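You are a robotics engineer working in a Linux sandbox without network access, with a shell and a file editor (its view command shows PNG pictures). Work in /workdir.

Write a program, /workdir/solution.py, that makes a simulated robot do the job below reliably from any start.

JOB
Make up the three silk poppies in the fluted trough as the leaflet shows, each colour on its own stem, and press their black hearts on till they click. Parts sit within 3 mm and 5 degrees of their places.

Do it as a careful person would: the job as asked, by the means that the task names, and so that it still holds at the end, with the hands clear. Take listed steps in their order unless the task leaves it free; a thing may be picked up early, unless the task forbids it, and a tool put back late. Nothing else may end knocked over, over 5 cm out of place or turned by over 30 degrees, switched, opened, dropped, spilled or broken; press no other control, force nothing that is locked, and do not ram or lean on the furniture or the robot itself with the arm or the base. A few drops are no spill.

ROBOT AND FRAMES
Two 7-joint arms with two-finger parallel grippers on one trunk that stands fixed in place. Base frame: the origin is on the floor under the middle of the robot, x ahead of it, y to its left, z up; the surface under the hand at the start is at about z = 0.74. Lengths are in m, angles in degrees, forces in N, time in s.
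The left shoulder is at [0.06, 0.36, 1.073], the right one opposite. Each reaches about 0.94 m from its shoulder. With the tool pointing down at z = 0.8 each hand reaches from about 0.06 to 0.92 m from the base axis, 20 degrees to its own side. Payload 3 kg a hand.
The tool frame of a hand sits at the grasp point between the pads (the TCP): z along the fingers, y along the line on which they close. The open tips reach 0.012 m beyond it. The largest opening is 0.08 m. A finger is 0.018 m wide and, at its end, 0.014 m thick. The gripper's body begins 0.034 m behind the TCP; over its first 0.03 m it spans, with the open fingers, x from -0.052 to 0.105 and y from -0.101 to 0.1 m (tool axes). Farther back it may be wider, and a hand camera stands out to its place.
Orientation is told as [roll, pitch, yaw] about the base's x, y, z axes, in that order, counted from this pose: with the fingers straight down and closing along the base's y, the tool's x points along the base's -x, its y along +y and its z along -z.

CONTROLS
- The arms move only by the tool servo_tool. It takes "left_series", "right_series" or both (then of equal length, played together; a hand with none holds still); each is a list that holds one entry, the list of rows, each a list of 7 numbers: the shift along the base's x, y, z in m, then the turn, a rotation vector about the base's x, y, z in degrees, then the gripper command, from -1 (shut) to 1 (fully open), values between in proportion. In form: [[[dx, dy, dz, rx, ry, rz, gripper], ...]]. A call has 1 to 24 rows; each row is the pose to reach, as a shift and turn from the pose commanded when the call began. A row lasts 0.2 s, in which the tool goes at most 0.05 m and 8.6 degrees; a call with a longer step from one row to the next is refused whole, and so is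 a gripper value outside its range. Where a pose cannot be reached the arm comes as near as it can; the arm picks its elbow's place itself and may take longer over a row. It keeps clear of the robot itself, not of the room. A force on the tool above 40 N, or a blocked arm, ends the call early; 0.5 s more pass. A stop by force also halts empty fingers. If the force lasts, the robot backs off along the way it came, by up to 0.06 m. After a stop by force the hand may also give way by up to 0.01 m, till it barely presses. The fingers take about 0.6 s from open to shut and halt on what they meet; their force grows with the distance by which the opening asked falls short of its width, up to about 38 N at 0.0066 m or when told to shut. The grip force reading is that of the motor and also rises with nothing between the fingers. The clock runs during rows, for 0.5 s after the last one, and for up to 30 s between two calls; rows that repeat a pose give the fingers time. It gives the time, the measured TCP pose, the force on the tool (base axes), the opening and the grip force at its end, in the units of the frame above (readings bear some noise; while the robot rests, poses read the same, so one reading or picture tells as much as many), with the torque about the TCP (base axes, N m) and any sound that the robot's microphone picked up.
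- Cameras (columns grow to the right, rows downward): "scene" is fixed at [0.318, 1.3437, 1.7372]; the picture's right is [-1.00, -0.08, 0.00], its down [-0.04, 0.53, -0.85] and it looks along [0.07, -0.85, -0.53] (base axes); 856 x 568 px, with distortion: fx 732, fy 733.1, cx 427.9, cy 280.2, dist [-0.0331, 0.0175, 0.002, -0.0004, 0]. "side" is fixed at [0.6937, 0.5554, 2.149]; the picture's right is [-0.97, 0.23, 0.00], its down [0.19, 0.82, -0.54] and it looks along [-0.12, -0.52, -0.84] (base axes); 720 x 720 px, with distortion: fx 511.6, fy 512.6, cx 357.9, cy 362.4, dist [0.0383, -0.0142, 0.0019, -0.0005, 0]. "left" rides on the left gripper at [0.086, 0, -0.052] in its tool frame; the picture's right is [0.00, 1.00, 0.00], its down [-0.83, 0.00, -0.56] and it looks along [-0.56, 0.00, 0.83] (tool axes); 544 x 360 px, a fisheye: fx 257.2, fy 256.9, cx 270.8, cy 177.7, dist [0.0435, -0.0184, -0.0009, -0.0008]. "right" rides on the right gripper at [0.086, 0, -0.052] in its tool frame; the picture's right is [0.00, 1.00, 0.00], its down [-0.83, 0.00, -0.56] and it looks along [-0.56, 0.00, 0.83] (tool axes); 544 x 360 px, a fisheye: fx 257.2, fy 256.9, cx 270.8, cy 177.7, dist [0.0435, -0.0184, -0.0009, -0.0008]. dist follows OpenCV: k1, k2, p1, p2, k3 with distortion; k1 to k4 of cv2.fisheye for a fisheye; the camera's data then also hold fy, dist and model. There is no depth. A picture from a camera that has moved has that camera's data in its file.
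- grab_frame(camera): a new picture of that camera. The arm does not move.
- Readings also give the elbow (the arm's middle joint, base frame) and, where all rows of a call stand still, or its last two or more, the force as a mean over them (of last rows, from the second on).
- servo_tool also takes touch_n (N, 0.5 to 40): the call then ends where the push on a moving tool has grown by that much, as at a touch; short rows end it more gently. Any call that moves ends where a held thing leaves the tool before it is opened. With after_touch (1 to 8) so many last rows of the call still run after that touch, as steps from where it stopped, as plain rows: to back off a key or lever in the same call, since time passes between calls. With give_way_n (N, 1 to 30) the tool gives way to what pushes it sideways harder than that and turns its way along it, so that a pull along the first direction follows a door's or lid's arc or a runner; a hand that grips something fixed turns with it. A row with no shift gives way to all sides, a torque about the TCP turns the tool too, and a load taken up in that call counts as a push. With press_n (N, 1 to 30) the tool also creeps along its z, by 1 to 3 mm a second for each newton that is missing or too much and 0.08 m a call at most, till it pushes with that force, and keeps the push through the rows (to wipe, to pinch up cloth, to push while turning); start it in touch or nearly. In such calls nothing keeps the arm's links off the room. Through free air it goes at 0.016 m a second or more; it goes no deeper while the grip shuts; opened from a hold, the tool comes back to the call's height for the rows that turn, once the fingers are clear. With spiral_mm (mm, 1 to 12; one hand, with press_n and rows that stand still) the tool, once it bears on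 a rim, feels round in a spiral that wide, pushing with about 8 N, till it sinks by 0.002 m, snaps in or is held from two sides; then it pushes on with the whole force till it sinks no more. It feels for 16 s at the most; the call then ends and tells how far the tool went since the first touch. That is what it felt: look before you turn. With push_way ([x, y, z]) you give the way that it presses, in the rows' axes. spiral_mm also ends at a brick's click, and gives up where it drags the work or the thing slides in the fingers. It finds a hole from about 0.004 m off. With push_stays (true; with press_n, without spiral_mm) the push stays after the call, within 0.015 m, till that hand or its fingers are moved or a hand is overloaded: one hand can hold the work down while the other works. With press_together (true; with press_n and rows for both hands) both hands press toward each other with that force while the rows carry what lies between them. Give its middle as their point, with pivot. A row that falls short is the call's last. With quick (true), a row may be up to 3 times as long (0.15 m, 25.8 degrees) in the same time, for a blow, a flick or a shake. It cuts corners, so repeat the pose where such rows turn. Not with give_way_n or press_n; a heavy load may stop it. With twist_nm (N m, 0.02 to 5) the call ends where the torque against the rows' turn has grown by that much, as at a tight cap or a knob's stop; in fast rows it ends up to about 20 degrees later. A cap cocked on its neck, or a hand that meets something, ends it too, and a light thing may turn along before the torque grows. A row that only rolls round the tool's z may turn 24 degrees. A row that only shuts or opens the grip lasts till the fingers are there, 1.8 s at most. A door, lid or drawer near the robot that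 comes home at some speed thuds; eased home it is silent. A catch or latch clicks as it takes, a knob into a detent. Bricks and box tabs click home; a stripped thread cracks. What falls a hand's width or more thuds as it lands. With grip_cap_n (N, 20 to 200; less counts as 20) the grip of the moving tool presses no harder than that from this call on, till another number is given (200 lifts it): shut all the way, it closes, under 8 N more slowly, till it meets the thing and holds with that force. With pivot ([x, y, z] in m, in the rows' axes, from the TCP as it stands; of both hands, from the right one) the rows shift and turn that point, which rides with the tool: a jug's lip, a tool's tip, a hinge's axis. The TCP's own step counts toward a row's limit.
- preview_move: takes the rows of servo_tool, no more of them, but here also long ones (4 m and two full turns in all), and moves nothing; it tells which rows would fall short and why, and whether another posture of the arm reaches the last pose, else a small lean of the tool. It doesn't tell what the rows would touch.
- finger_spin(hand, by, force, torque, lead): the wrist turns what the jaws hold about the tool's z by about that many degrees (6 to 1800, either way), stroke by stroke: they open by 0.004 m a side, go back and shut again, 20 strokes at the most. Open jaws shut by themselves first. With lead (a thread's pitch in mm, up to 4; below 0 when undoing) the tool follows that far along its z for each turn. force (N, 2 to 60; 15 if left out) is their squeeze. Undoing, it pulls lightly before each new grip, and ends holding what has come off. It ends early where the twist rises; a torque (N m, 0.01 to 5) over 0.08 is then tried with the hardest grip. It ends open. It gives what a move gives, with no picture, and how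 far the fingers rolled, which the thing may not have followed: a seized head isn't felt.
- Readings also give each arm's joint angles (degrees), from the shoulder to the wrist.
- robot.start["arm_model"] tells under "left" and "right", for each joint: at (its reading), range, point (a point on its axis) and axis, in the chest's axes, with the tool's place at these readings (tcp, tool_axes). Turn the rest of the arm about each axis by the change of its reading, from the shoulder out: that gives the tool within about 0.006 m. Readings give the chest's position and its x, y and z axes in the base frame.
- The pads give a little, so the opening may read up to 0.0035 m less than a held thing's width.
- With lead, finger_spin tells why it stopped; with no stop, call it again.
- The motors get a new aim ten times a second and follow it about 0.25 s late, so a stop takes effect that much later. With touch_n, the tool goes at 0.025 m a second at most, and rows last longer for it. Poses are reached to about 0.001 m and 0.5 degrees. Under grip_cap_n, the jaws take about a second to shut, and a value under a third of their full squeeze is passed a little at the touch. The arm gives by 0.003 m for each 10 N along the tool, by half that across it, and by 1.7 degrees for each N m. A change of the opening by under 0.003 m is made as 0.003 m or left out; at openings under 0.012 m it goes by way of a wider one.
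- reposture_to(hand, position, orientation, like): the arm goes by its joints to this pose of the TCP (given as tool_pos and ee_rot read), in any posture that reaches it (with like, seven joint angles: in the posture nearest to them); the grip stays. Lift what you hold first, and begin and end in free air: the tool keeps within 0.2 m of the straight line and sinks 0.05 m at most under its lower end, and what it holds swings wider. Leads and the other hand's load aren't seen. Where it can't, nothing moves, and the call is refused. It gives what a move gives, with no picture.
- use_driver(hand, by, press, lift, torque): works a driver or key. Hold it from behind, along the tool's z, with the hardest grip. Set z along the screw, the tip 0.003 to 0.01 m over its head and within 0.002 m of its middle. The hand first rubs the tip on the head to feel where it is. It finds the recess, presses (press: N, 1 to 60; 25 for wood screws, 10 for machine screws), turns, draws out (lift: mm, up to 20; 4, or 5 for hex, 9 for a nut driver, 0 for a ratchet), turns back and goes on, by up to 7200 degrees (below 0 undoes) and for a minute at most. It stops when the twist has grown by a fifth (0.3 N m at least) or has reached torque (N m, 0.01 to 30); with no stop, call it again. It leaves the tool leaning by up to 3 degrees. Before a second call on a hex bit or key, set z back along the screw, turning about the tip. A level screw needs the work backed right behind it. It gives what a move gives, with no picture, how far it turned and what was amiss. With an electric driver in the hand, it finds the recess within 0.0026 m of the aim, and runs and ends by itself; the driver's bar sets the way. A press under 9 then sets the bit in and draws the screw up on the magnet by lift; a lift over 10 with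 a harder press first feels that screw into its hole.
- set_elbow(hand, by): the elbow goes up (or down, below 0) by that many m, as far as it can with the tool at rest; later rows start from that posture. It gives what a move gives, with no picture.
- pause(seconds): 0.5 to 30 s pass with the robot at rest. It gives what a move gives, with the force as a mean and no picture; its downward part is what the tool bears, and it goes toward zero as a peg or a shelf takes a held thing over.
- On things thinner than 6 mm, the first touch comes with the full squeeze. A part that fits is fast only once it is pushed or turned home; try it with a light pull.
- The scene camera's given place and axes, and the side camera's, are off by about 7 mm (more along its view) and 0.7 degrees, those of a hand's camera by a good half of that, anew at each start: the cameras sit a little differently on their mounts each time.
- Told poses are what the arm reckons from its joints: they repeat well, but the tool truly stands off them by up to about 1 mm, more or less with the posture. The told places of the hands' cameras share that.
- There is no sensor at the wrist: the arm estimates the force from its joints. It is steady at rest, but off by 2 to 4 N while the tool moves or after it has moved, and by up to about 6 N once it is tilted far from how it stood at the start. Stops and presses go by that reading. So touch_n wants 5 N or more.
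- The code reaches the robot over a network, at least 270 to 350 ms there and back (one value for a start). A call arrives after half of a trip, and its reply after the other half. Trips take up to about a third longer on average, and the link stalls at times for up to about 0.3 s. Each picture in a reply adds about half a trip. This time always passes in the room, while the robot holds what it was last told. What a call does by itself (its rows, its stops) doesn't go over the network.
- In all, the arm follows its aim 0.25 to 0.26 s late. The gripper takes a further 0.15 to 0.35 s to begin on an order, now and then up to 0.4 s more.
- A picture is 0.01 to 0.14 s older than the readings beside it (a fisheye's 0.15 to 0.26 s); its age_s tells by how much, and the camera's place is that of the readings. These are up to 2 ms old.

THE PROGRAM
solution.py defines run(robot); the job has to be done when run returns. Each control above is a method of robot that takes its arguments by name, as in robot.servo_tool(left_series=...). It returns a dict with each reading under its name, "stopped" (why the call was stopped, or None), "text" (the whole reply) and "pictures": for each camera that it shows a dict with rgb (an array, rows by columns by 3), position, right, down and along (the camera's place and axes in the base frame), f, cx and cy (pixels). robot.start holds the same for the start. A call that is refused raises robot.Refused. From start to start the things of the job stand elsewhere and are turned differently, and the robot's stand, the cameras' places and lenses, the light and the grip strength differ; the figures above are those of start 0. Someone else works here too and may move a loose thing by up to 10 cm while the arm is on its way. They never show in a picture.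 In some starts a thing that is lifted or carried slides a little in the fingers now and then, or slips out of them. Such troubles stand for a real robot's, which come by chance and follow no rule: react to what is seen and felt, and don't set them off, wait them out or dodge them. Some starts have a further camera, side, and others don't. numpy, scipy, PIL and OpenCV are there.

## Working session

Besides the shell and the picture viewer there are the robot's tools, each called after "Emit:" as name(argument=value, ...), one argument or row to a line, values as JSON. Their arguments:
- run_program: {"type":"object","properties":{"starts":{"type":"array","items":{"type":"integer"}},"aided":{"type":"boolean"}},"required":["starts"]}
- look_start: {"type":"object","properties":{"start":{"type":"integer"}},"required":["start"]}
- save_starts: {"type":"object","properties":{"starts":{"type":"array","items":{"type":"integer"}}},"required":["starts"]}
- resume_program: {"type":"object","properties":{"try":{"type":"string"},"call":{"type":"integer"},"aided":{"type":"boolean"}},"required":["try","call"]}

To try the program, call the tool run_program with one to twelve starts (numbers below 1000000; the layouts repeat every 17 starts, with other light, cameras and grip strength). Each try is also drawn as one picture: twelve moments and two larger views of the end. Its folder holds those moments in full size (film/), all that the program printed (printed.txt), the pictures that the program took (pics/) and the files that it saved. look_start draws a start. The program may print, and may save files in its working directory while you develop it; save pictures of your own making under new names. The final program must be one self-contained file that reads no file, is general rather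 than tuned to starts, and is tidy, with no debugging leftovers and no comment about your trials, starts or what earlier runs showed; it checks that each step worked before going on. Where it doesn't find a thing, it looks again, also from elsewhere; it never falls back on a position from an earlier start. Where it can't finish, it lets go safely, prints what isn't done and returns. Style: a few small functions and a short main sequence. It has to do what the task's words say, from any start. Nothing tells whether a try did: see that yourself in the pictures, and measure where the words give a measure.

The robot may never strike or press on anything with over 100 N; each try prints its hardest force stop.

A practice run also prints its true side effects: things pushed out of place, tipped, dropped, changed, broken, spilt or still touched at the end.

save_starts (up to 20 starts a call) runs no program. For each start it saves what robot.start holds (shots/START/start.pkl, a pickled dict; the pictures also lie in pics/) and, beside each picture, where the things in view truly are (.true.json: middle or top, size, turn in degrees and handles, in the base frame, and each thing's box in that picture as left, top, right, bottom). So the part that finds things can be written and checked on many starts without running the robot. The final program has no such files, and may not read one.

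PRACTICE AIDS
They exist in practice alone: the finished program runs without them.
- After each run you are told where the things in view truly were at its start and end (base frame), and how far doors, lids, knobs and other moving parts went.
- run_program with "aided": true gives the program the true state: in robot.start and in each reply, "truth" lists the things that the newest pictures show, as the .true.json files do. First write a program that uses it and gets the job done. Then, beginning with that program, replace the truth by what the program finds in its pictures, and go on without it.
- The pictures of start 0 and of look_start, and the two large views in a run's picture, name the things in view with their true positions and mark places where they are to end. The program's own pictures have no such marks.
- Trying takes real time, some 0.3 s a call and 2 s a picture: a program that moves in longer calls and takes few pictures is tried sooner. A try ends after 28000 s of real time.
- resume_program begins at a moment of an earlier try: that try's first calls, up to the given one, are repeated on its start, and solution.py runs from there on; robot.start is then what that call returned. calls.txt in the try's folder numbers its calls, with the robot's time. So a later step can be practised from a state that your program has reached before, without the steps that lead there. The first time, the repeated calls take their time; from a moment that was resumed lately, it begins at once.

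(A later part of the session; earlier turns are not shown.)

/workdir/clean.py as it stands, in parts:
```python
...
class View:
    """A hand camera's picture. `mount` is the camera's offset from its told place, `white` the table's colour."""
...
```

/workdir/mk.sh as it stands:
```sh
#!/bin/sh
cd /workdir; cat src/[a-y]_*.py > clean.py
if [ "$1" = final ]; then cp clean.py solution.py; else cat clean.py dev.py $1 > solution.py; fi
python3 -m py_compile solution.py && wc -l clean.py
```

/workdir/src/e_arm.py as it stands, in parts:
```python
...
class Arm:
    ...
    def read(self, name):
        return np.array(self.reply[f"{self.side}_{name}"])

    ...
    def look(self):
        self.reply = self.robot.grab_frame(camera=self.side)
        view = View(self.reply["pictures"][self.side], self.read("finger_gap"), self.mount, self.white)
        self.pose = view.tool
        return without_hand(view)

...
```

```bash
cd /workdir && cat src/f_bench.py src/g_plan.py src/h_work.py
```

```text
# ---------------------------------------------------------------- what stands where

HOLE_TOP, HOLE_DEPTH = 0.0525, 0.0345
FLOWERS = [("medium stem", "blue", 0.085), ("long stem", "cream", 0.0), ("short stem", "red", -0.085)]
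STEPS = ["stem", "leaves", "calyx", "ring", "cup", "heart"]
TURN = {"leaves": 25, "ring": 0, "cup": 0}                                            # against the trough
CARRY = {"leaves": 0.04, "calyx": 0.024, "ring": 0.016, "cup": 0.011, "heart": 0.0045}  # down the tip, before letting go
SEAT = {"calyx": 0.027, "ring": 0.018, "cup": 0.013, "heart": 0.009}                    # under the stem's top
COLLAR = {"short stem": 0.0655, "medium stem": 0.0765, "long stem": 0.088}


class Flower:
    """`parts` are the things that are in place, the stem first; `along` is its hole's place in the trough."""

    def __init__(self, stem, colour, along):
        self.stem, self.colour, self.along, self.parts = stem, colour, along, []

    def __str__(self):
        return f"{self.colour} poppy"

    def needs(self, step):
        return self.stem if step == "stem" else step, self.colour if step in ("ring", "cup") else "black" if step == "heart" else "green"

    def top(self):
        return place(self.parts[0].pose, UP * self.parts[0].shape.height)

    def seat(self, kind):
        stem = self.parts[0]
        return place(stem.pose, UP * (COLLAR[stem.kind] if kind == "leaves" else stem.shape.height - SEAT[kind]))


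class Bench:
    def __init__(self, robot):
        self.arms = [Arm(robot, "left"), Arm(robot, "right")]
        self.flowers = [Flower(*flower) for flower in FLOWERS]
        self.trough, self.rack = Thing("trough", "cream"), Thing("rack", "cream")
        self.loose = [Thing(*flower.needs(step)) for step in STEPS for flower in self.flowers]

    def hole(self, along):
        return place(self.trough.pose, (along, 0, HOLE_TOP))

    def mounted(self):
        return [part for flower in self.flowers for part in flower.parts]

    def points(self, *skip):
        """Points on everything that could be in the way."""
        skip = [*skip, *(arm.held for arm in self.arms)]
        things = [self.trough, self.rack, *self.loose, *self.mounted()]
        return np.concatenate([np.full((1, 3), 9.0)] + [place(thing.pose, thing.shape.sparse) for thing in things
                                                       if thing.pose is not None and thing not in skip])

    def find_trough(self, tours):
        score, pose = max((sighting for views in tours for sighting in sightings(views, Thing("foam", "green"))),
                          key=lambda sighting: sighting[0], default=(0, None))
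        if score < 0.35:
            raise Trouble("the trough is not to be seen")
        pose = frame((*pose[:2, 3], TABLE), wrap(yaw_of(pose) + 90, 180) - 90)
        if self.trough.pose is None or np.linalg.norm((pose - self.trough.pose)[:2, 3]) > 0.007:
            for part in self.mounted():
                part.pose = pose @ np.linalg.inv(self.trough.pose) @ part.pose
            self.trough.pose = pose

    def find_loose(self, tours):
        """Gives each loose thing the best sighting of its kind that nothing else accounts for."""
        wanted = [thing for thing in self.loose if thing not in [arm.held for arm in self.arms]]
        for thing in wanted:
            thing.pose = None
        for _, alike in itertools.groupby(wanted, str):
            alike = list(alike)
            seen = [sighting for views in tours for sighting in sightings(views, alike[0])]
            for score, pose in sorted(seen, key=lambda sighting: -sighting[0]):
                middle = place(pose, UP * min(alike[0].shape.hold, alike[0].shape.height / 2)) if alike else None
                if alike and score > 0.45 and np.linalg.norm(self.points() - middle, axis=1).min() > 0.011:
                    alike.pop().pose = pose
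            self.find_rack()

    def find_rack(self):
        """The rack is what the three stems first stand in."""
        feet = [thing.pose[:3, 3] for thing in self.loose if "stem" in thing.kind and thing.pose is not None]
        if self.rack.pose is None and len(feet) == 3:
            row = max((a - b for a, b in itertools.combinations(feet, 2)), key=np.linalg.norm)
            self.rack.pose = frame((*np.mean(feet, 0)[:2], TABLE), np.degrees(np.arctan2(row[1], row[0])))

    def free_spots(self, part):
        """Bare places on the table between the arms, where a part can be set down for the other hand."""
        places = BENCH[::5, ::5].reshape(-1, 3)
        places = places[(places[:, 0] > 0.595) & (places[:, 0] < 0.72) & (np.abs(places[:, 1]) < 0.15)]
        free = np.minimum(cKDTree(self.points(part)[:, :2]).query(places[:, :2])[0], 0.085) - 0.1 * np.abs(places[:, 1])
        best = places[np.argmax(free)]
        other = np.argmax(free - (np.linalg.norm(places - best, axis=1) < 0.05))
        return [best, places[other]] if free[other] > 0.04 else [best]


def rest_pose(arm, y=0.4):
    return tool_frame((0.57, arm.sign * y, 1.02), 0, 12)


def travel(bench, arm, end, gap=None):
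    """Takes the hand to a pose by the lowest way that keeps clear of everything."""
    start, points = arm.pose, bench.points()
    tree, opening = cKDTree(points), max(gap or 0, arm.read("finger_gap"))

    def clear(pose):
        room = arm.clearance(pose, opening, points) if arm.slack(pose) > -0.004 else -1
        return min(room, tree.query(place(pose @ arm.grip, arm.held.shape.sparse))[0].min()) if arm.held else room

    def margin(route):
        return min(clear(pose) - min(0.025, *(room + 0.2 * np.linalg.norm((pose - near)[:3, 3]) for near, room in ends))
                   for pose in arm.path(route, 0.015))

    ends = [(pose, clear(pose) - 0.004) for pose in (start, end)]
    routes = [[end]] if np.linalg.norm((end - start)[:3, 3]) < 0.1 or min(start[2, 3], end[2, 3]) > 0.87 else []
    for back, height in itertools.product((0, 0.08, 0.16), np.arange(0.88, 1.17, 0.04)):
        over = [arm.within(shifted(pose, (-back * (pose[0, 3] > 0.64), 0, max(height - pose[2, 3], 0)))) for pose in (start, end)]
        routes.append([*over, end])
    route = next((route for route in routes if margin(route) > 0), None) or max(routes, key=margin)
    if margin(route) < -0.015:
        raise Trouble(f"the {arm.side} hand has no clear way")
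    arm.arrive(*route, gap=gap)


def call_on(bench, arm):
    """Clears the way for this arm."""
    for other in bench.arms:
        if other is not arm and np.linalg.norm((other.pose - rest_pose(other))[:3, 3]) > 0.02:
            travel(bench, other, rest_pose(other))


def without_held(view, arm):
    return view.without(place(view.tool @ arm.grip, arm.held.shape.sparse * [1.15, 1.15, 1])) if arm.held else view


def survey(bench, sideways=0.0):
    """Looks over the whole bench with both hands and finds the trough and everything loose."""
    tours = []
    for arm in bench.arms:
        call_on(bench, arm)
        views = []
        for y in (0.08, 0.24, 0.4):
            travel(bench, arm, rest_pose(arm, y + sideways), None if arm.held else OPEN)
            views.append(without_held(arm.look(), arm))
        tours.append(arm.calibrate(views) if arm.white is None else views)
    bench.find_trough(tours)
    bench.find_loose(tours)


# ---------------------------------------------------------------- choosing a grip and a way

HOVER, ASIDE, ABOVE = 0.035, 0.035, 0.007
TILTS, NOTCH = np.arange(0, 36, 5), 4
HEADINGS = wrap(np.arange(0, 360, NOTCH))
ENOUGH = 2


class Site:
    """A place at which a thing is gripped or let go, with the height over it from which the hand looks."""

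    def __init__(self, bench, thing, pose, hover=None, skip=(), along=None, stem=None):
        self.thing, self.pose, self.along, self.stem = thing, pose, along, stem
        self.hover = hover or (0.055 if "stem" in thing.kind else HOVER)
        self.gap = thing.shape.width + 0.016
        self.points = bench.points(thing, *skip)
        self.points = self.points[np.linalg.norm(self.points - pose[:3, 3], axis=1) < 0.45]

    def tool(self, heading, tilt):
        return tool_frame(place(self.pose, UP * self.thing.shape.hold) + UP * ABOVE, heading, tilt)

    def lookouts(self, arm, tool):
        return [arm.within(shifted(tool, UP * self.hover + side * ASIDE * tool[:3, 1])) for side in (1, -1)]

    def room(self, arm, tool):
        """How well the hand can work here like this: about the mm that it has to spare."""
        slack = min(arm.slack(tool), arm.slack(shifted(tool, UP * self.hover)))
        if slack < 0:
            return -99
        clear = min(arm.clearance(pose, self.gap, self.points) for pose in [tool, *self.lookouts(arm, tool)])
        awkward = abs(tilt_of(tool) - 15) / 8 + abs(arm.twist(tool)) / 50
        return min(1000 * clear, 12 + 1000 * slack, 24) * (1 - awkward / 20)

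    def rooms(self, arms):
        """The room for each arm, tilt and heading."""
        return np.array([[[self.room(arm, self.tool(heading, tilt)) for heading in HEADINGS] for tilt in TILTS] for arm in arms])


def by_grip(rooms, yaw):
    """The rooms with the heading counted from a thing that is turned by `yaw`."""
    return np.roll(rooms, -int(round(yaw / NOTCH)), 2)


def grippable(thing):
    """What each way of facing the thing costs: leaves are taken between their blades."""
    off = np.abs(wrap(HEADINGS, 180)) * (thing.kind == "leaves")
    return np.where(off > 25, -99, -off / 10)


def goal_site(bench, flower, thing):
    if "stem" in thing.kind:
        return Site(bench, thing, frame(bench.hole(flower.along) - UP * HOLE_DEPTH), along=flower.along)
    pose = frame(flower.top() - UP * CARRY[thing.kind], yaw_of(bench.trough.pose) + TURN.get(thing.kind, 0))
    return Site(bench, thing, pose, HOVER + CARRY[thing.kind], flower.parts, stem=flower.parts[0])


def way_stations(bench, flower, thing):
    """Where a thing can be left to be gripped anew: a stem in an empty hole, any other part on the table."""
    if "stem" not in thing.kind:
        return [Site(bench, thing, frame(spot)) for spot in bench.free_spots(thing)]
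    return [goal_site(bench, other, thing) for other in bench.flowers if other is not flower and not other.parts]


def ways(bench, flower, thing):
    """Each place and turn at which the thing may be let go, as (site, yaw, rooms by grip, how good the way on is)."""
    goal, spin = goal_site(bench, flower, thing), thing.shape.spin or NOTCH
    rooms = goal.rooms(bench.arms)
    found = [(goal, yaw, by_grip(rooms, yaw), 99) for yaw in yaw_of(goal.pose) + np.arange(0, 360, spin)]
    home = np.max([way[2] for way in found], 0) + grippable(thing)
    for station in way_stations(bench, flower, thing):
        rooms = station.rooms(bench.arms)
        found += [(station, yaw, by_grip(rooms, yaw), 0.45 * np.minimum(by_grip(rooms, yaw), home).max()) for yaw in HEADINGS]
    return goal, found


def choose_grip(bench, things, found):
    """Of these things, the one that is best taken, with the arm and the tool's pose for it."""
    onward = np.max([np.minimum(rooms, worth) + 0.1 * rooms for _, _, rooms, worth in found], 0)
    best = (ENOUGH, None)
    for thing in things:
        site, yaw = Site(bench, thing, thing.pose), yaw_of(thing.pose)
        here = by_grip(site.rooms(bench.arms), yaw) + grippable(thing)
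        scores = np.minimum(here, onward) + 0.05 * (here + onward)
        arm, tilt, grip = np.unravel_index(scores.argmax(), scores.shape)
        if scores.max() > best[0]:
            best = scores.max(), (site, bench.arms[arm], site.tool(HEADINGS[grip] + yaw, TILTS[tilt]))
    if best[1] is None:
        raise Trouble(f"there is no room to take the {things[0]} to its place")
    return best[1]


def choose_drop(arm, found):
    """The best place for what the arm holds, and the thing's pose there."""
    def score(way):
        room = way[0].room(arm, frame(way[0].pose[:3, 3], way[1]) @ np.linalg.inv(arm.grip))
        return min(room, way[3]) + 0.1 * room
    site, yaw, _, _ = best = max(found, key=score)
    if score(best) < ENOUGH:
        raise Trouble(f"there is no room to put the {arm.held} anywhere")
    return site, frame(site.pose[:3, 3], yaw)


# ---------------------------------------------------------------- taking and placing

PECKS = [(0, 0), (1.2, 0), (-1.2, 0), (0, 1.1), (0, -1.1), (2.4, 0), (-2.4, 0), (1.3, 1.3), (-1.3, 1.3), (-1.3, -1.3), (1.3, -1.3)]


def look_at(bench, arm, site, tool):
    """Two views of a site, from either side of the way down to it."""
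    call_on(bench, arm)
    first, second = sorted(site.lookouts(arm, tool), key=lambda pose: np.linalg.norm((pose - arm.pose)[:3, 3]))
    travel(bench, arm, first, None if arm.held else site.gap)
    view = arm.look()
    arm.arrive(second)
    return [view, arm.look()]


def locate(views, thing, radius=13):
    """Finds a thing again near where it was, in close views, to a fraction of a mm."""
    lean = 2 if "stem" in thing.kind else 0
    turns = [thing.pose @ frame(yaw=yaw) for yaw in ((-10, 0, 10) if thing.shape.spin else (0,))]
    pose, _ = search(views, thing, turns, grid(radius, 1.3))
    pose, _ = search(views, thing, [pose], grid(4, 1, 4))
    turns = spins(pose, 360, 72) if thing.shape.spin == 72 else [pose]
    pose, share = max((fit(views, thing, turn, (3, 3, 3, lean, lean, 6 * bool(thing.shape.spin))) for turn in turns),
                      key=lambda result: result[1])
    if share < 0.3:
        raise Trouble(f"the {thing} is not where it was")
    thing.pose = pose
    return pose


def feel_grip(arm, views, spread):
    """Measures how the held thing sits in the fingers. The spread counts from the hand: ahead, across and up."""
    level = np.linalg.inv(tool_frame((0, 0, 0), 0, tilt_of(views[-1].tool)))
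    views = [view.seen_from(view.tool @ level) for view in views]
    pose, share = fit(views, arm.held, np.linalg.inv(level) @ arm.grip, spread)
    arm.grip = level @ pose
    return share


def pick(bench, things, found):
    """Takes up the handiest of these things; returns the arm that holds it."""
    site, arm, tool = choose_grip(bench, things, found)
    views = look_at(bench, arm, site, tool)
    thing, pose = site.thing, locate(views, site.thing)
    site = Site(bench, thing, pose)
    tool = site.tool(heading_of(tool), tilt_of(tool))
    if site.room(arm, tool) < 1:
        raise Trouble(f"the {thing} lies closer to something than it seemed")
    arm.arrive(shifted(tool, UP * site.hover))
    arm.arrive(tool, step=0.012)
    arm.go(gap=0, grip_cap_n=20 if thing.shape.spin else 200)
    if abs(arm.read("finger_gap") - thing.shape.width) > 0.005:
        raise Trouble(f"the fingers did not close on the {thing}")
    view = arm.look()
    arm.held, arm.grip = thing, np.linalg.inv(view.tool) @ pose
    arm.grip[1, 3] -= place(arm.grip, UP * thing.shape.hold)[1]
    feel_grip(arm, [view], (0.3, 1, 0.3, 2, 1, 0) if "stem" in thing.kind else (0.4, 1, 0.5, 0.3, 0.3, 8 * bool(thing.shape.spin)))
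    arm.arrive(shifted(arm.pose, UP * site.hover), step=0.015)
    return arm


def held_spread(thing):
    return (0.3, 0.3, 2, 1, 3, 0) if "stem" in thing.kind else (0.15, 0.3, 1.5, 0.5, 2, 2 * bool(thing.shape.spin))


def mouth(bench, site, views):
    """The point at which the held thing's foot has to enter: a hole's middle, or the top of a stem."""
    if site.stem is None:
        return locate(views, Thing("eyelet", "white", frame(bench.hole(site.along))))[:3, 3]
    return place(locate(views, site.stem), UP * site.stem.shape.height)


def peck(arm, tool, count):
    """Dips the held thing into its place, trying round about where it meets a rim; returns where it went in."""
    for ahead, across in PECKS[:count]:
        aim = shifted(tool, frame(yaw=heading_of(tool))[:3, :3] @ (ahead, across, 0) / 1000)
        arm.arrive(shifted(aim, UP * 0.004))
        arm.go(shifted(aim, -UP * 0.0042), step=0.004)
        if arm.lag() < 0.0019:
            return aim
        arm.go(shifted(aim, UP * 0.004))
    return None


def thread(bench, arm, site, pose):
    """Puts the held part on its stem, or the held stem in its hole."""
    depth = HOLE_DEPTH - 0.001 if site.stem is None else CARRY[arm.held.kind]
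    for count in (5, len(PECKS)):
        views = look_at(bench, arm, site, pose @ np.linalg.inv(arm.grip))
        for closer in (True, False):
            feel_grip(arm, views, held_spread(arm.held))
            tool = frame(mouth(bench, site, [without_held(view, arm) for view in views]), yaw_of(pose)) @ np.linalg.inv(arm.grip)
            if closer:
                if site.room(arm, shifted(tool, -UP * depth)) < 1:
                    raise Trouble(f"the {arm.held} sits too badly in the fingers")
                arm.arrive(shifted(tool, UP * (site.hover - depth)), shifted(tool, UP * 0.008), step=0.02)
                views.append(arm.look())
        tool = peck(arm, tool, count)
        if tool is not None:
            if depth > 0.005:
                arm.go(shifted(tool, -UP * depth), step=0.005, touch_n=9)
            return
    raise Trouble(f"the {arm.held} does not go in")


def set_down(bench, arm, site, pose):
    """Stands the held part on the table."""
    call_on(bench, arm)
    travel(bench, arm, shifted(pose @ np.linalg.inv(arm.grip), UP * site.hover))
    feel_grip(arm, [arm.look()], held_spread(arm.held))
    arm.go(shifted(pose @ np.linalg.inv(arm.grip), UP * 0.0005), step=0.01)


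def let_go(arm, rise):
    thing = arm.held
    thing.pose = arm.pose @ arm.grip
    arm.held = None
    arm.go(gap=arm.read("finger_gap") + (0.007 if thing.kind == "heart" else 0.014))
    arm.arrive(shifted(arm.pose, UP * rise), step=0.015)


def check_seat(bench, arm, flower, part):
    """Looks from the front whether the part sits where it belongs."""
    seat = part.pose if "stem" in part.kind else frame(flower.seat(part.kind), yaw_of(part.pose))
    heading = yaw_of(bench.trough.pose) + 90
    front = place(seat, UP * part.shape.hold) + frame(yaw=heading)[:3, :3] @ (-0.1, 0, 0.055)
    travel(bench, arm, arm.within(tool_frame(front, heading, 15)), OPEN)
    views = [arm.look()]
    part.pose, score = search(views, part, [seat], grid(3, 1, 4))
    part.pose, share = fit(views, part, part.pose, (1, 1, 3, 1, 1, 5 * bool(part.shape.spin)), (3, 2, 1.5))
    return score, share, seat


def press_heart(bench, arm, flower):
    """Presses the heart home with the shut fingertips, a few newtons at a time, till it clicks."""
    heart = flower.parts[-1]
    site = Site(bench, heart, heart.pose, skip=flower.parts)
    tool = max((site.tool(heading, tilt) for heading in HEADINGS for tilt in (0, 5, 10, 15, 20, 25)),
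               key=lambda tool: site.room(arm, tool) - tilt_of(tool) / 3)
    views = look_at(bench, arm, site, shifted(tool, UP * 0.005))
    crown = place(locate(views, heart, 6), UP * heart.shape.height)
    tool[:3, 3] = crown - 0.012 * tool[:3, 2]
    arm.arrive(shifted(tool, UP * 0.03), gap=0, grip_cap_n=200)
    arm.arrive(shifted(tool, UP * 0.005), step=0.01)
    rest = arm.read("ft_force")[2]
    for depth in np.arange(0.004, 0.026, 0.003):
        arm.go(shifted(tool, -UP * depth), step=0.003)
        if "snap" in arm.reply["text"] or arm.read("ft_force")[2] - rest > 32:
            break
    clicked = "snap" in arm.reply["text"]
    arm.go(shifted(tool, UP * 0.04), step=0.01)
    return clicked


# ---------------------------------------------------------------- the job

def recover(bench):
    """After a mishap: lifts the hands clear and finds everything again."""
    for arm in bench.arms:
        if arm.held and not arm.grips(arm.held):
            arm.held = None
        if not arm.held and arm.gap == 0:
            arm.go(gap=arm.read("finger_gap") + 0.014)
        arm.go(arm.within(shifted(arm.pose, UP * 0.05 * (arm.pose[2, 3] < 1))), step=0.015)
    survey(bench)


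def carry(bench, flower, step):
    """Takes the flower's next part one leg of its way; returns the arm and the part once that is in place."""
    arm = next((arm for arm in bench.arms if arm.held), None)
    things = [arm.held] if arm else [thing for thing in bench.loose if (thing.kind, thing.colour) == flower.needs(step) and thing.pose is not None]
    if not things:
        raise Trouble(f"the {step} for the {flower} is not to be seen")
    goal, found = ways(bench, flower, things[0])
    arm = arm or pick(bench, things, found)
    part = arm.held
    site, pose = choose_drop(arm, found)
    (thread if site is goal or step == "stem" else set_down)(bench, arm, site, pose)
    let_go(arm, site.hover)
    if site is not goal:
        return False
    check_seat(bench, arm, flower, part)
    bench.loose.remove(part)
    flower.parts.append(part)
    if step == "heart":
        press_heart(bench, arm, flower)
    return True


def add_part(bench, flower, step):
    for _ in range(7):
        try:
            if carry(bench, flower, step):
                return
        except Trouble as trouble:
            print(f"{flower}, {step}: {trouble}")
            recover(bench)
    raise Trouble(f"the {step} of the {flower} is not in place")


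def run(robot):
    bench = Bench(robot)
    try:
        survey(bench)
        for step in STEPS:
            for flower in bench.flowers:
                add_part(bench, flower, step)
    except Trouble as trouble:
        print("Not finished:", trouble)
    for arm in bench.arms:
        travel(bench, arm, rest_pose(arm))
```

```bash
cd /workdir && python3 - <<'E'
p='src/e_arm.py'; s=open(p).read()
s=s.replace('''        self.reply = self.robot.grab_frame(camera=self.side)
        view = View(self.reply["pictures"][self.side], self.read("finger_gap"), self.mount, self.white)
''','''        picture = self.robot.grab_frame(camera=self.side)["pictures"][self.side]
        view = View(picture, self.read("finger_gap"), self.mount, self.white)
''')
open(p,'w').write(s)
E
./mk.sh
```

```text
987 clean.py
```

Emit:
run_program(
  starts=[9,3],
)

```text
start 9: the program ran to its end; ended at 566 s after 314 calls; force stops 0; side effects: poppy leaves1 is still touched; picture: runs/022_start9/film.png
truly, at the start (base frame, m): fluted trough middle [0.713, -0.034, 0.767], turned -102.0 degrees; short stem middle [0.86, 0.198, 0.812], turned -90.0 degrees; leaf pair middle [0.791, 0.153, 0.748], turned -77.0 degrees; flower calyx middle [0.603, 0.04, 0.744], turned -98.0 degrees; wide petal ring middle [0.785, -0.326, 0.748], turned -73.0 degrees; small petal cup middle [0.595, -0.417, 0.751], turned -95.0 degrees; long stem middle [0.86, 0.299, 0.842], turned -90.0 degrees; leaf pair middle [0.748, 0.253, 0.748], turned -49.0 degrees; flower calyx middle [0.744, 0.139, 0.744], turned -63.0 degrees; wide petal ring middle [0.855, -0.457, 0.748], turned -43.0 degrees; small petal cup middle [0.599, -0.208, 0.751], turned -39.0 degrees; medium stem middle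 [0.86, 0.247, 0.827], turned -90.0 degrees; leaf pair middle [0.671, 0.389, 0.748], turned 2.0 degrees; flower calyx middle [0.671, 0.213, 0.744], turned -27.0 degrees; wide petal ring middle [0.773, -0.217, 0.748], turned -15.0 degrees; small petal cup middle [0.589, -0.337, 0.751], turned -32.0 degrees
truly, at the end (base frame, m): fluted trough middle [0.713, -0.034, 0.767], turned -102.0 degrees; short stem middle [0.731, 0.05, 0.826], turned -146.0 degrees; leaf pair middle [0.791, 0.153, 0.748], turned -77.0 degrees; flower calyx middle [0.603, 0.04, 0.744], turned -98.0 degrees; wide petal ring middle [0.785, -0.326, 0.748], turned -73.0 degrees; small petal cup middle [0.595, -0.417, 0.751], turned -95.0 degrees; long stem middle [0.803, -0.099, 0.771], turned -118.0 degrees; leaf pair middle [0.569, 0.399, 1.008], turned -13.0 degrees; flower calyx middle [0.744, 0.139, 0.744], turned -63.0 degrees; wide petal ring middle [0.855, -0.457, 0.748], turned -43.0 degrees; small petal cup middle [0.599, -0.208, 0.751], turned -39.0 degrees; medium stem middle [0.695, -0.117, 0.841], turned 166.0 degrees; leaf pair middle [0.695, -0.117, 0.842], turned -69.0 degrees; flower calyx middle [0.671, 0.213, 0.744], turned -27.0 degrees; wide petal ring middle [0.773, -0.217, 0.748], turned -15.0 degrees; small petal cup middle [0.589, -0.337, 0.751], turned -32.0 degrees
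[104] cream poppy, stem: the green long stem does not go in
[192] cream poppy, leaves: the green long stem is not where it was
[210] cream poppy, leaves: the green long stem is not where it was
[228] cream poppy, leaves: the green long stem is not where it was
[246] cream poppy, leaves: the green long stem is not where it was
[264] cream poppy, leaves: the green long stem is not where it was
[281] cream poppy, leaves: the left arm fell short
[298] cream poppy, leaves: the left arm fell short
[312] Not finished: the leaves of the cream poppy is not in place
calls 314 sim 565.6 real 542 me loNone loNone lo sh[1.2, 0.0] le

start 3: the program ran to its end; ended at 670 s after 362 calls; force stops 0; side effects: poppy outer2 is still touched; picture: runs/022_start3/film.png
truly, at the start (base frame, m): fluted trough middle [0.731, -0.046, 0.767], turned -102.0 degrees; short stem middle [0.86, 0.198, 0.812], turned -90.0 degrees; leaf pair middle [0.76, 0.159, 0.748], turned -63.0 degrees; flower calyx middle [0.673, 0.182, 0.744], turned -81.0 degrees; wide petal ring middle [0.822, -0.33, 0.748], turned -73.0 degrees; small petal cup middle [0.611, -0.379, 0.751], turned -54.0 degrees; long stem middle [0.86, 0.299, 0.842], turned -90.0 degrees; leaf pair middle [0.754, 0.245, 0.748], turned -14.0 degrees; flower calyx middle [0.628, 0.179, 0.744], turned 0.0 degrees; wide petal ring middle [0.84, -0.448, 0.748], turned -62.0 degrees; small petal cup middle [0.608, -0.112, 0.751], turned -4.0 degrees; medium stem middle [0.86, 0.247, 0.827], turned -90.0 degrees; leaf pair middle [0.657, 0.348, 0.748], turned 5.0 degrees; flower calyx middle [0.773, 0.302, 0.744], turned -15.0 degrees; wide petal ring middle [0.78, -0.239, 0.748], turned -34.0 degrees; small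 petal cup middle [0.659, -0.304, 0.751], turned 34.0 degrees
truly, at the end (base frame, m): fluted trough middle [0.731, -0.046, 0.767], turned -102.0 degrees; short stem middle [0.748, 0.037, 0.826], turned -122.0 degrees; leaf pair middle [0.748, 0.037, 0.83], turned -79.0 degrees; flower calyx middle [0.748, 0.037, 0.871], turned -74.0 degrees; wide petal ring middle [0.822, -0.33, 0.748], turned -73.0 degrees; small petal cup middle [0.611, -0.379, 0.751], turned -54.0 degrees; long stem middle [0.731, -0.046, 0.856], turned -116.0 degrees; leaf pair middle [0.731, -0.046, 0.854], turned -46.0 degrees; flower calyx middle [0.731, -0.046, 0.931], turned -40.0 degrees; wide petal ring middle [0.84, -0.448, 0.748], turned -62.0 degrees; small petal cup middle [0.608, -0.112, 0.751], turned -4.0 degrees; medium stem middle [0.714, -0.129, 0.841], turned 166.0 degrees; leaf pair middle [0.714, -0.129, 0.842], turned -69.0 degrees; flower calyx middle [0.714, -0.13, 0.901], turned -81.0 degrees; wide petal ring middle [0.567, -0.399, 1.001], turned -108.0 degrees; small petal cup middle [0.659, -0.304, 0.751], turned 34.0 degrees
[231] blue poppy, ring: the green medium stem is not where it was
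[250] blue poppy, ring: the green medium stem is not where it was
[269] blue poppy, ring: the green medium stem is not where it was
[288] blue poppy, ring: the green medium stem is not where it was
[307] blue poppy, ring: the green medium stem is not where it was
[326] blue poppy, ring: the green medium stem is not where it was
[345] blue poppy, ring: the green medium stem is not where it was
[360] Not finished: the ring of the blue poppy is not in place
calls 362 sim 669.9 real 651 me lo[1.2, 0.0] sh[1.2, 0.0] le le le ca ca ca
```

```bash
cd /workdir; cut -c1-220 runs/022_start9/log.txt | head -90
```

```text
[13 19s] SURVEY trough [711.7, -34.0, 740.0] y-102.4 l0.0 | green medium stem [860.7, 250.4, 743.9] y0.0 l1.8; green long stem [860.6, 302.6, 743.8] y0.0 l2.0; green short stem [861.3, 198.6, 743.3] y0.0 l0.2; green leav
[13 19s] PICK green medium stem left [860.7, 250.4, 743.9] y0.0 l1.8 h68 t30 room 17
[17 35s]   locate green medium stem 2 [861.0, 252.5, 744.1] y0.0 l1.9 d [0.3, 2.1, 0.3] share 0.90
[21 40s]   grip green medium stem 1 [3.9, 0.9, -135.5] rot[0.4, -1.9, -68.0] d [0.3, -1.0, 0.0] share 0.87 gap 5.9
[22 42s]  DROP [693.5, -117.0, 758.0] y-104.0 l0.0 h-36 t28 room 22
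[26 51s]   grip green medium stem 2 [-0.9, 0.4, -135.6] rot[0.2, 0.1, -68.0] d [-0.2, -0.5, -0.1] share 0.94 gap 5.9
[26 51s]   locate white eyelet 2 [695.7, -116.2, 792.0] y0.0 l0.0 d [2.2, 0.8, -0.5] share 1.00
[28 54s]   grip green medium stem 3 [-2.1, 0.3, -135.4] rot[0.2, 0.5, -68.0] d [-0.2, -0.0, 0.2] share 0.92 gap 5.9
[28 54s]   locate white eyelet 3 [695.6, -116.2, 792.1] y0.0 l0.0 d [2.1, 0.8, -0.4] share 1.00
[30 57s]    lag 0.5 F [-0.4, 0.7, 0.0]
[30 57s]   PECK green medium stem [0.0, 0.0]
[35 64s]   SEAT green medium stem [697.7, -117.1, 756.7] y-104.0 l0.4 d [2.1, -0.8, -1.9] score 0.66 share 0.69 yaw err -0.0
[35 64s] PICK green long stem left [860.6, 302.6, 743.8] y0.0 l2.0 h-4 t15 room 24
[39 72s]   locate green long stem 2 [859.8, 302.6, 744.5] y-0.0 l2.0 d [-0.8, 0.0, 0.7] share 0.90
[43 78s]   grip green long stem 1 [2.0, 2.9, -164.7] rot[1.0, -0.6, 3.8] d [2.6, -0.6, -0.1] share 0.91 gap 5.9
[44 81s]  DROP [711.7, -34.0, 758.0] y-28.0 l0.0 h-32 t15 room 24
[48 86s]   grip green long stem 2 [1.1, -0.2, -165.3] rot[-0.1, -0.2, 3.8] d [1.2, -3.2, -0.6] share 0.83 gap 5.9
[48 86s]   locate white eyelet 2 [713.6, -32.5, 792.8] y0.0 l0.0 d [1.9, 1.4, 0.3] share 1.00
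[50 88s]   grip green long stem 3 [0.4, -0.2, -165.2] rot[-0.1, 0.1, 3.8] d [-0.6, 0.0, 0.1] share 0.81 gap 5.9
[50 88s]   locate white eyelet 3 [713.4, -32.5, 792.9] y0.0 l0.0 d [1.8, 1.5, 0.4] share 0.98
[52 92s]    lag 2.9 F [2.4, -2.0, 5.1]
[55 95s]    lag 2.9 F [3.2, 0.9, 3.0]
[58 99s]    lag 2.9 F [0.1, 2.9, 5.0]
[61 103s]    lag 2.8 F [1.3, 2.6, 4.9]
[64 106s]    lag 2.9 F [0.9, 1.1, 3.3]
[65 108s]   PECK green long stem None
[69 111s]   grip green long stem 2 [-1.0, -0.3, -165.2] rot[-0.1, 0.6, 3.8] d [-1.5, -0.0, 0.0] share 0.83 gap 6.2
[69 111s]   locate white eyelet 2 [713.7, -33.3, 791.4] y0.0 l0.0 d [2.0, 0.7, -1.1] share 1.00
[71 113s]   grip green long stem 3 [0.6, -0.2, -165.3] rot[-0.1, 0.1, 3.8] d [-0.3, 0.0, -0.1] share 0.83 gap 6.2
[71 113s]   locate white eyelet 3 [713.7, -33.2, 791.4] y0.0 l0.0 d [2.0, 0.8, -1.1] share 0.98
[73 116s]    lag 4.3 F [-0.1, 1.3, 6.3]
[76 120s]    lag 4.2 F [-0.7, 0.4, 6.7]
[79 123s]    lag 4.2 F [-0.6, -0.4, 5.2]
[82 127s]    lag 4.1 F [-0.8, 0.6, 5.3]
[85 131s]    lag 4.2 F [-0.1, 0.5, 5.4]
[88 134s]    lag 4.2 F [-0.4, -0.1, 5.8]
[91 138s]    lag 4.2 F [0.0, 0.6, 5.2]
[94 142s]    lag 4.0 F [1.1, 0.5, 4.7]
[97 146s]    lag 4.0 F [1.8, 1.3, 4.5]
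[100 149s]    lag 4.1 F [-0.1, 1.7, 6.5]
[103 153s]    lag 4.0 F [0.5, 3.0, 7.4]
[104 154s]   PECK green long stem None
[104 154s] PRINT cream poppy, stem: the green long stem does not go in
[118 172s] SURVEY trough [711.7, -34.0, 740.0] y-102.4 l0.0 | green long stem [859.8, 302.6, 744.5] y-0.0 l2.0; green short stem [860.8, 198.2, 743.4] y0.0 l0.0; green leaves [672.2, 389.9, 739.2] y2.1 l0.0; green leaves
[118 172s]  DROP [711.7, -34.0, 758.0] y-28.0 l0.0 h-32 t15 room 24
[122 186s]   grip green long stem 2 [-3.2, -0.2, -165.1] rot[-0.1, 1.5, 3.8] d [-4.2, 0.0, 0.2] share 0.81 gap 6.2
[122 186s]   locate white eyelet 2 [712.7, -32.6, 793.3] y0.0 l0.0 d [1.1, 1.4, 0.8] share 1.00
[124 189s]   grip green long stem 3 [1.0, -0.2, -165.1] rot[-0.0, 0.1, 3.8] d [-0.3, 0.0, -0.0] share 0.82 gap 6.2
[124 189s]   locate white eyelet 3 [712.6, -32.3, 793.9] y0.0 l0.0 d [0.9, 1.6, 1.4] share 0.99
[126 192s]    lag 1.8 F [0.4, 0.3, 0.5]
[126 192s]   PECK green long stem [0.0, 0.0]
[127 194s]    ! stopped in row 3 (left hand): the force on the tool changed by as much as was asked; the commanded pose now lies on the row's line, as far along as the tool got []
[128 195s]    ! None ['heard: thud']
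[131 199s]   SEAT green long stem [719.0, -29.2, 797.4] y-28.2 l1.0 d [5.2, 3.8, 5.9] score 0.02 share 0.04 yaw err -0.0
[131 199s] PICK green short stem left [860.8, 198.2, 743.4] y0.0 l0.0 h-12 t15 room 24
[135 207s]   locate green short stem 2 [860.7, 198.7, 743.6] y-0.0 l0.0 d [-0.1, 0.5, 0.1] share 0.88
[139 212s]   grip green short stem 1 [0.3, -0.0, -105.4] rot[0.0, -0.1, 11.9] d [0.1, 0.3, -0.0] share 0.82 gap 6.2
[140 214s]  DROP [729.9, 49.1, 758.0] y-56.0 l0.0 h-68 t15 room 23
[144 220s]   grip green short stem 2 [1.5, -0.2, -105.5] rot[-0.0, -0.8, 11.9] d [1.0, -0.1, -0.1] share 0.77 gap 6.2
[144 220s]   locate white eyelet 2 [731.1, 50.7, 792.6] y0.0 l0.0 d [1.2, 1.7, 0.1] share 1.00
[146 222s]   grip green short stem 3 [-0.5, -0.2, -105.5] rot[-0.0, 0.1, 11.9] d [0.0, -0.0, 0.1] share 0.74 gap 6.2
[146 222s]   locate white eyelet 3 [731.0, 50.7, 792.6] y0.0 l0.0 d [1.1, 1.7, 0.1] share 0.99
[148 225s]    lag 3.0 F [-1.3, 1.2, 3.9]
[151 229s]    lag -1.3 F [-0.5, 0.9, -1.3]
[151 229s]   PECK green short stem [1.2, 0.0]
[156 236s]   SEAT green short stem [733.9, 50.0, 756.2] y-56.0 l0.3 d [2.5, 0.3, -3.0] score 0.70 share 0.74 yaw err -0.0
[156 236s] PICK green leaves left [672.2, 389.9, 739.2] y2.1 l0.0 h2 t5 room 22
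[160 251s]   locate green leaves 2 [672.1, 389.9, 740.3] y2.0 l0.0 d [-0.1, 0.1, 1.1] share 0.88
[164 256s]   grip green leaves 1 [-0.2, -0.1, -20.3] rot[-0.1, 0.0, 0.2] d [0.0, -0.0, 0.2] share 0.89 gap 13.9
[165 258s]  DROP [696.7, -116.5, 882.7] y-77.4 l0.0 h-78 t5 room 17
[170 268s]   grip green leaves 2 [-0.2, -0.1, -20.2] rot[-0.1, 0.1, 0.2] d [-0.0, -0.0, 0.1] share 0.80 gap 13.9
[170 268s]   locate green medium stem 2 [695.2, -115.7, 757.3] y-104.0 l0.2 d [-2.6, 1.4, 0.7] share 0.65
[172 271s]   grip green leaves 3 [-0.4, -0.1, -20.2] rot[-0.1, 0.3, 0.2] d [-0.1, -0.0, 0.0] share 0.78 gap 13.9
[172 271s]   locate green medium stem 3 [695.3, -115.7, 757.4] y-104.0 l0.2 d [0.1, 0.0, 0.1] share 0.64
[174 274s]    lag 0.5 F [0.6, 1.5, -1.5]
[174 274s]   PECK green leaves [0.0, 0.0]
[175 277s]    ! stopped in row 8 (left hand): the force on the tool changed by as much as was asked; the commanded pose now lies on the row's line, as far along as the tool got []
[179 284s]   SEAT green leaves [698.0, -116.8, 833.5] y-69.7 l0.4 d [2.7, -0.9, -0.4] score 0.38 share 0.68 yaw err 7.6
[179 284s] PICK green leaves left [748.3, 253.4, 739.6] y131.5 l0.0 h-49 t15 room 23
[183 299s]   locate green leaves 2 [748.2, 253.7, 740.6] y131.2 l0.0 d [-0.2, 0.2, 1.0] share 0.87
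[187 305s]   grip green leaves 1 [-0.4, -0.1, -20.4] rot[-0.0, 0.1, 179.8] d [-0.0, -0.1, -0.1] share 0.82 gap 13.9
[188 307s]  DROP [715.8, -30.1, 953.3] y102.6 l0.0 h-77 t15 room 23
[192 313s]   grip green leaves 2 [-0.4, -0.1, -20.4] rot[0.0, -0.0, 179.7] d [0.0, -0.0, 0.0] share 0.85 gap 13.9
[192 313s] PRINT cream poppy, leaves: the green long stem is not where it was
[206 333s] SURVEY trough [711.7, -34.0, 740.0] y-102.4 l0.0 | green leaves [791.0, 153.2, 739.8] y103.2 l0.0; green leaves [748.2, 253.7, 740.6] y131.2 l0.0; green calyx [744.1, 139.4, 739.7] y1.0 l0.0; green calyx [601.
[206 333s]  DROP [715.8, -30.1, 953.3] y102.6 l0.0 h-77 t15 room 23
[210 351s]   grip green leaves 2 [-0.3, -0.1, -20.4] rot[0.1, -0.0, 179.6] d [-0.0, -0.0, -0.1] share 0.72 gap 13.9
[210 351s] PRINT cream poppy, leaves: the green long stem is not where it was
[224 373s] SURVEY trough [711.7, -34.0, 740.0] y-102.4 l0.0 | green leaves [790.6, 154.3, 739.8] y103.2 l0.0; green leaves [748.2, 253.7, 740.6] y131.2 l0.0; green calyx [671.0, 213.7, 739.8] y-1.1 l0.0; green calyx [743
[224 373s]  DROP [715.8, -30.1, 953.3] y102.6 l0.0 h-77 t15 room 23
```

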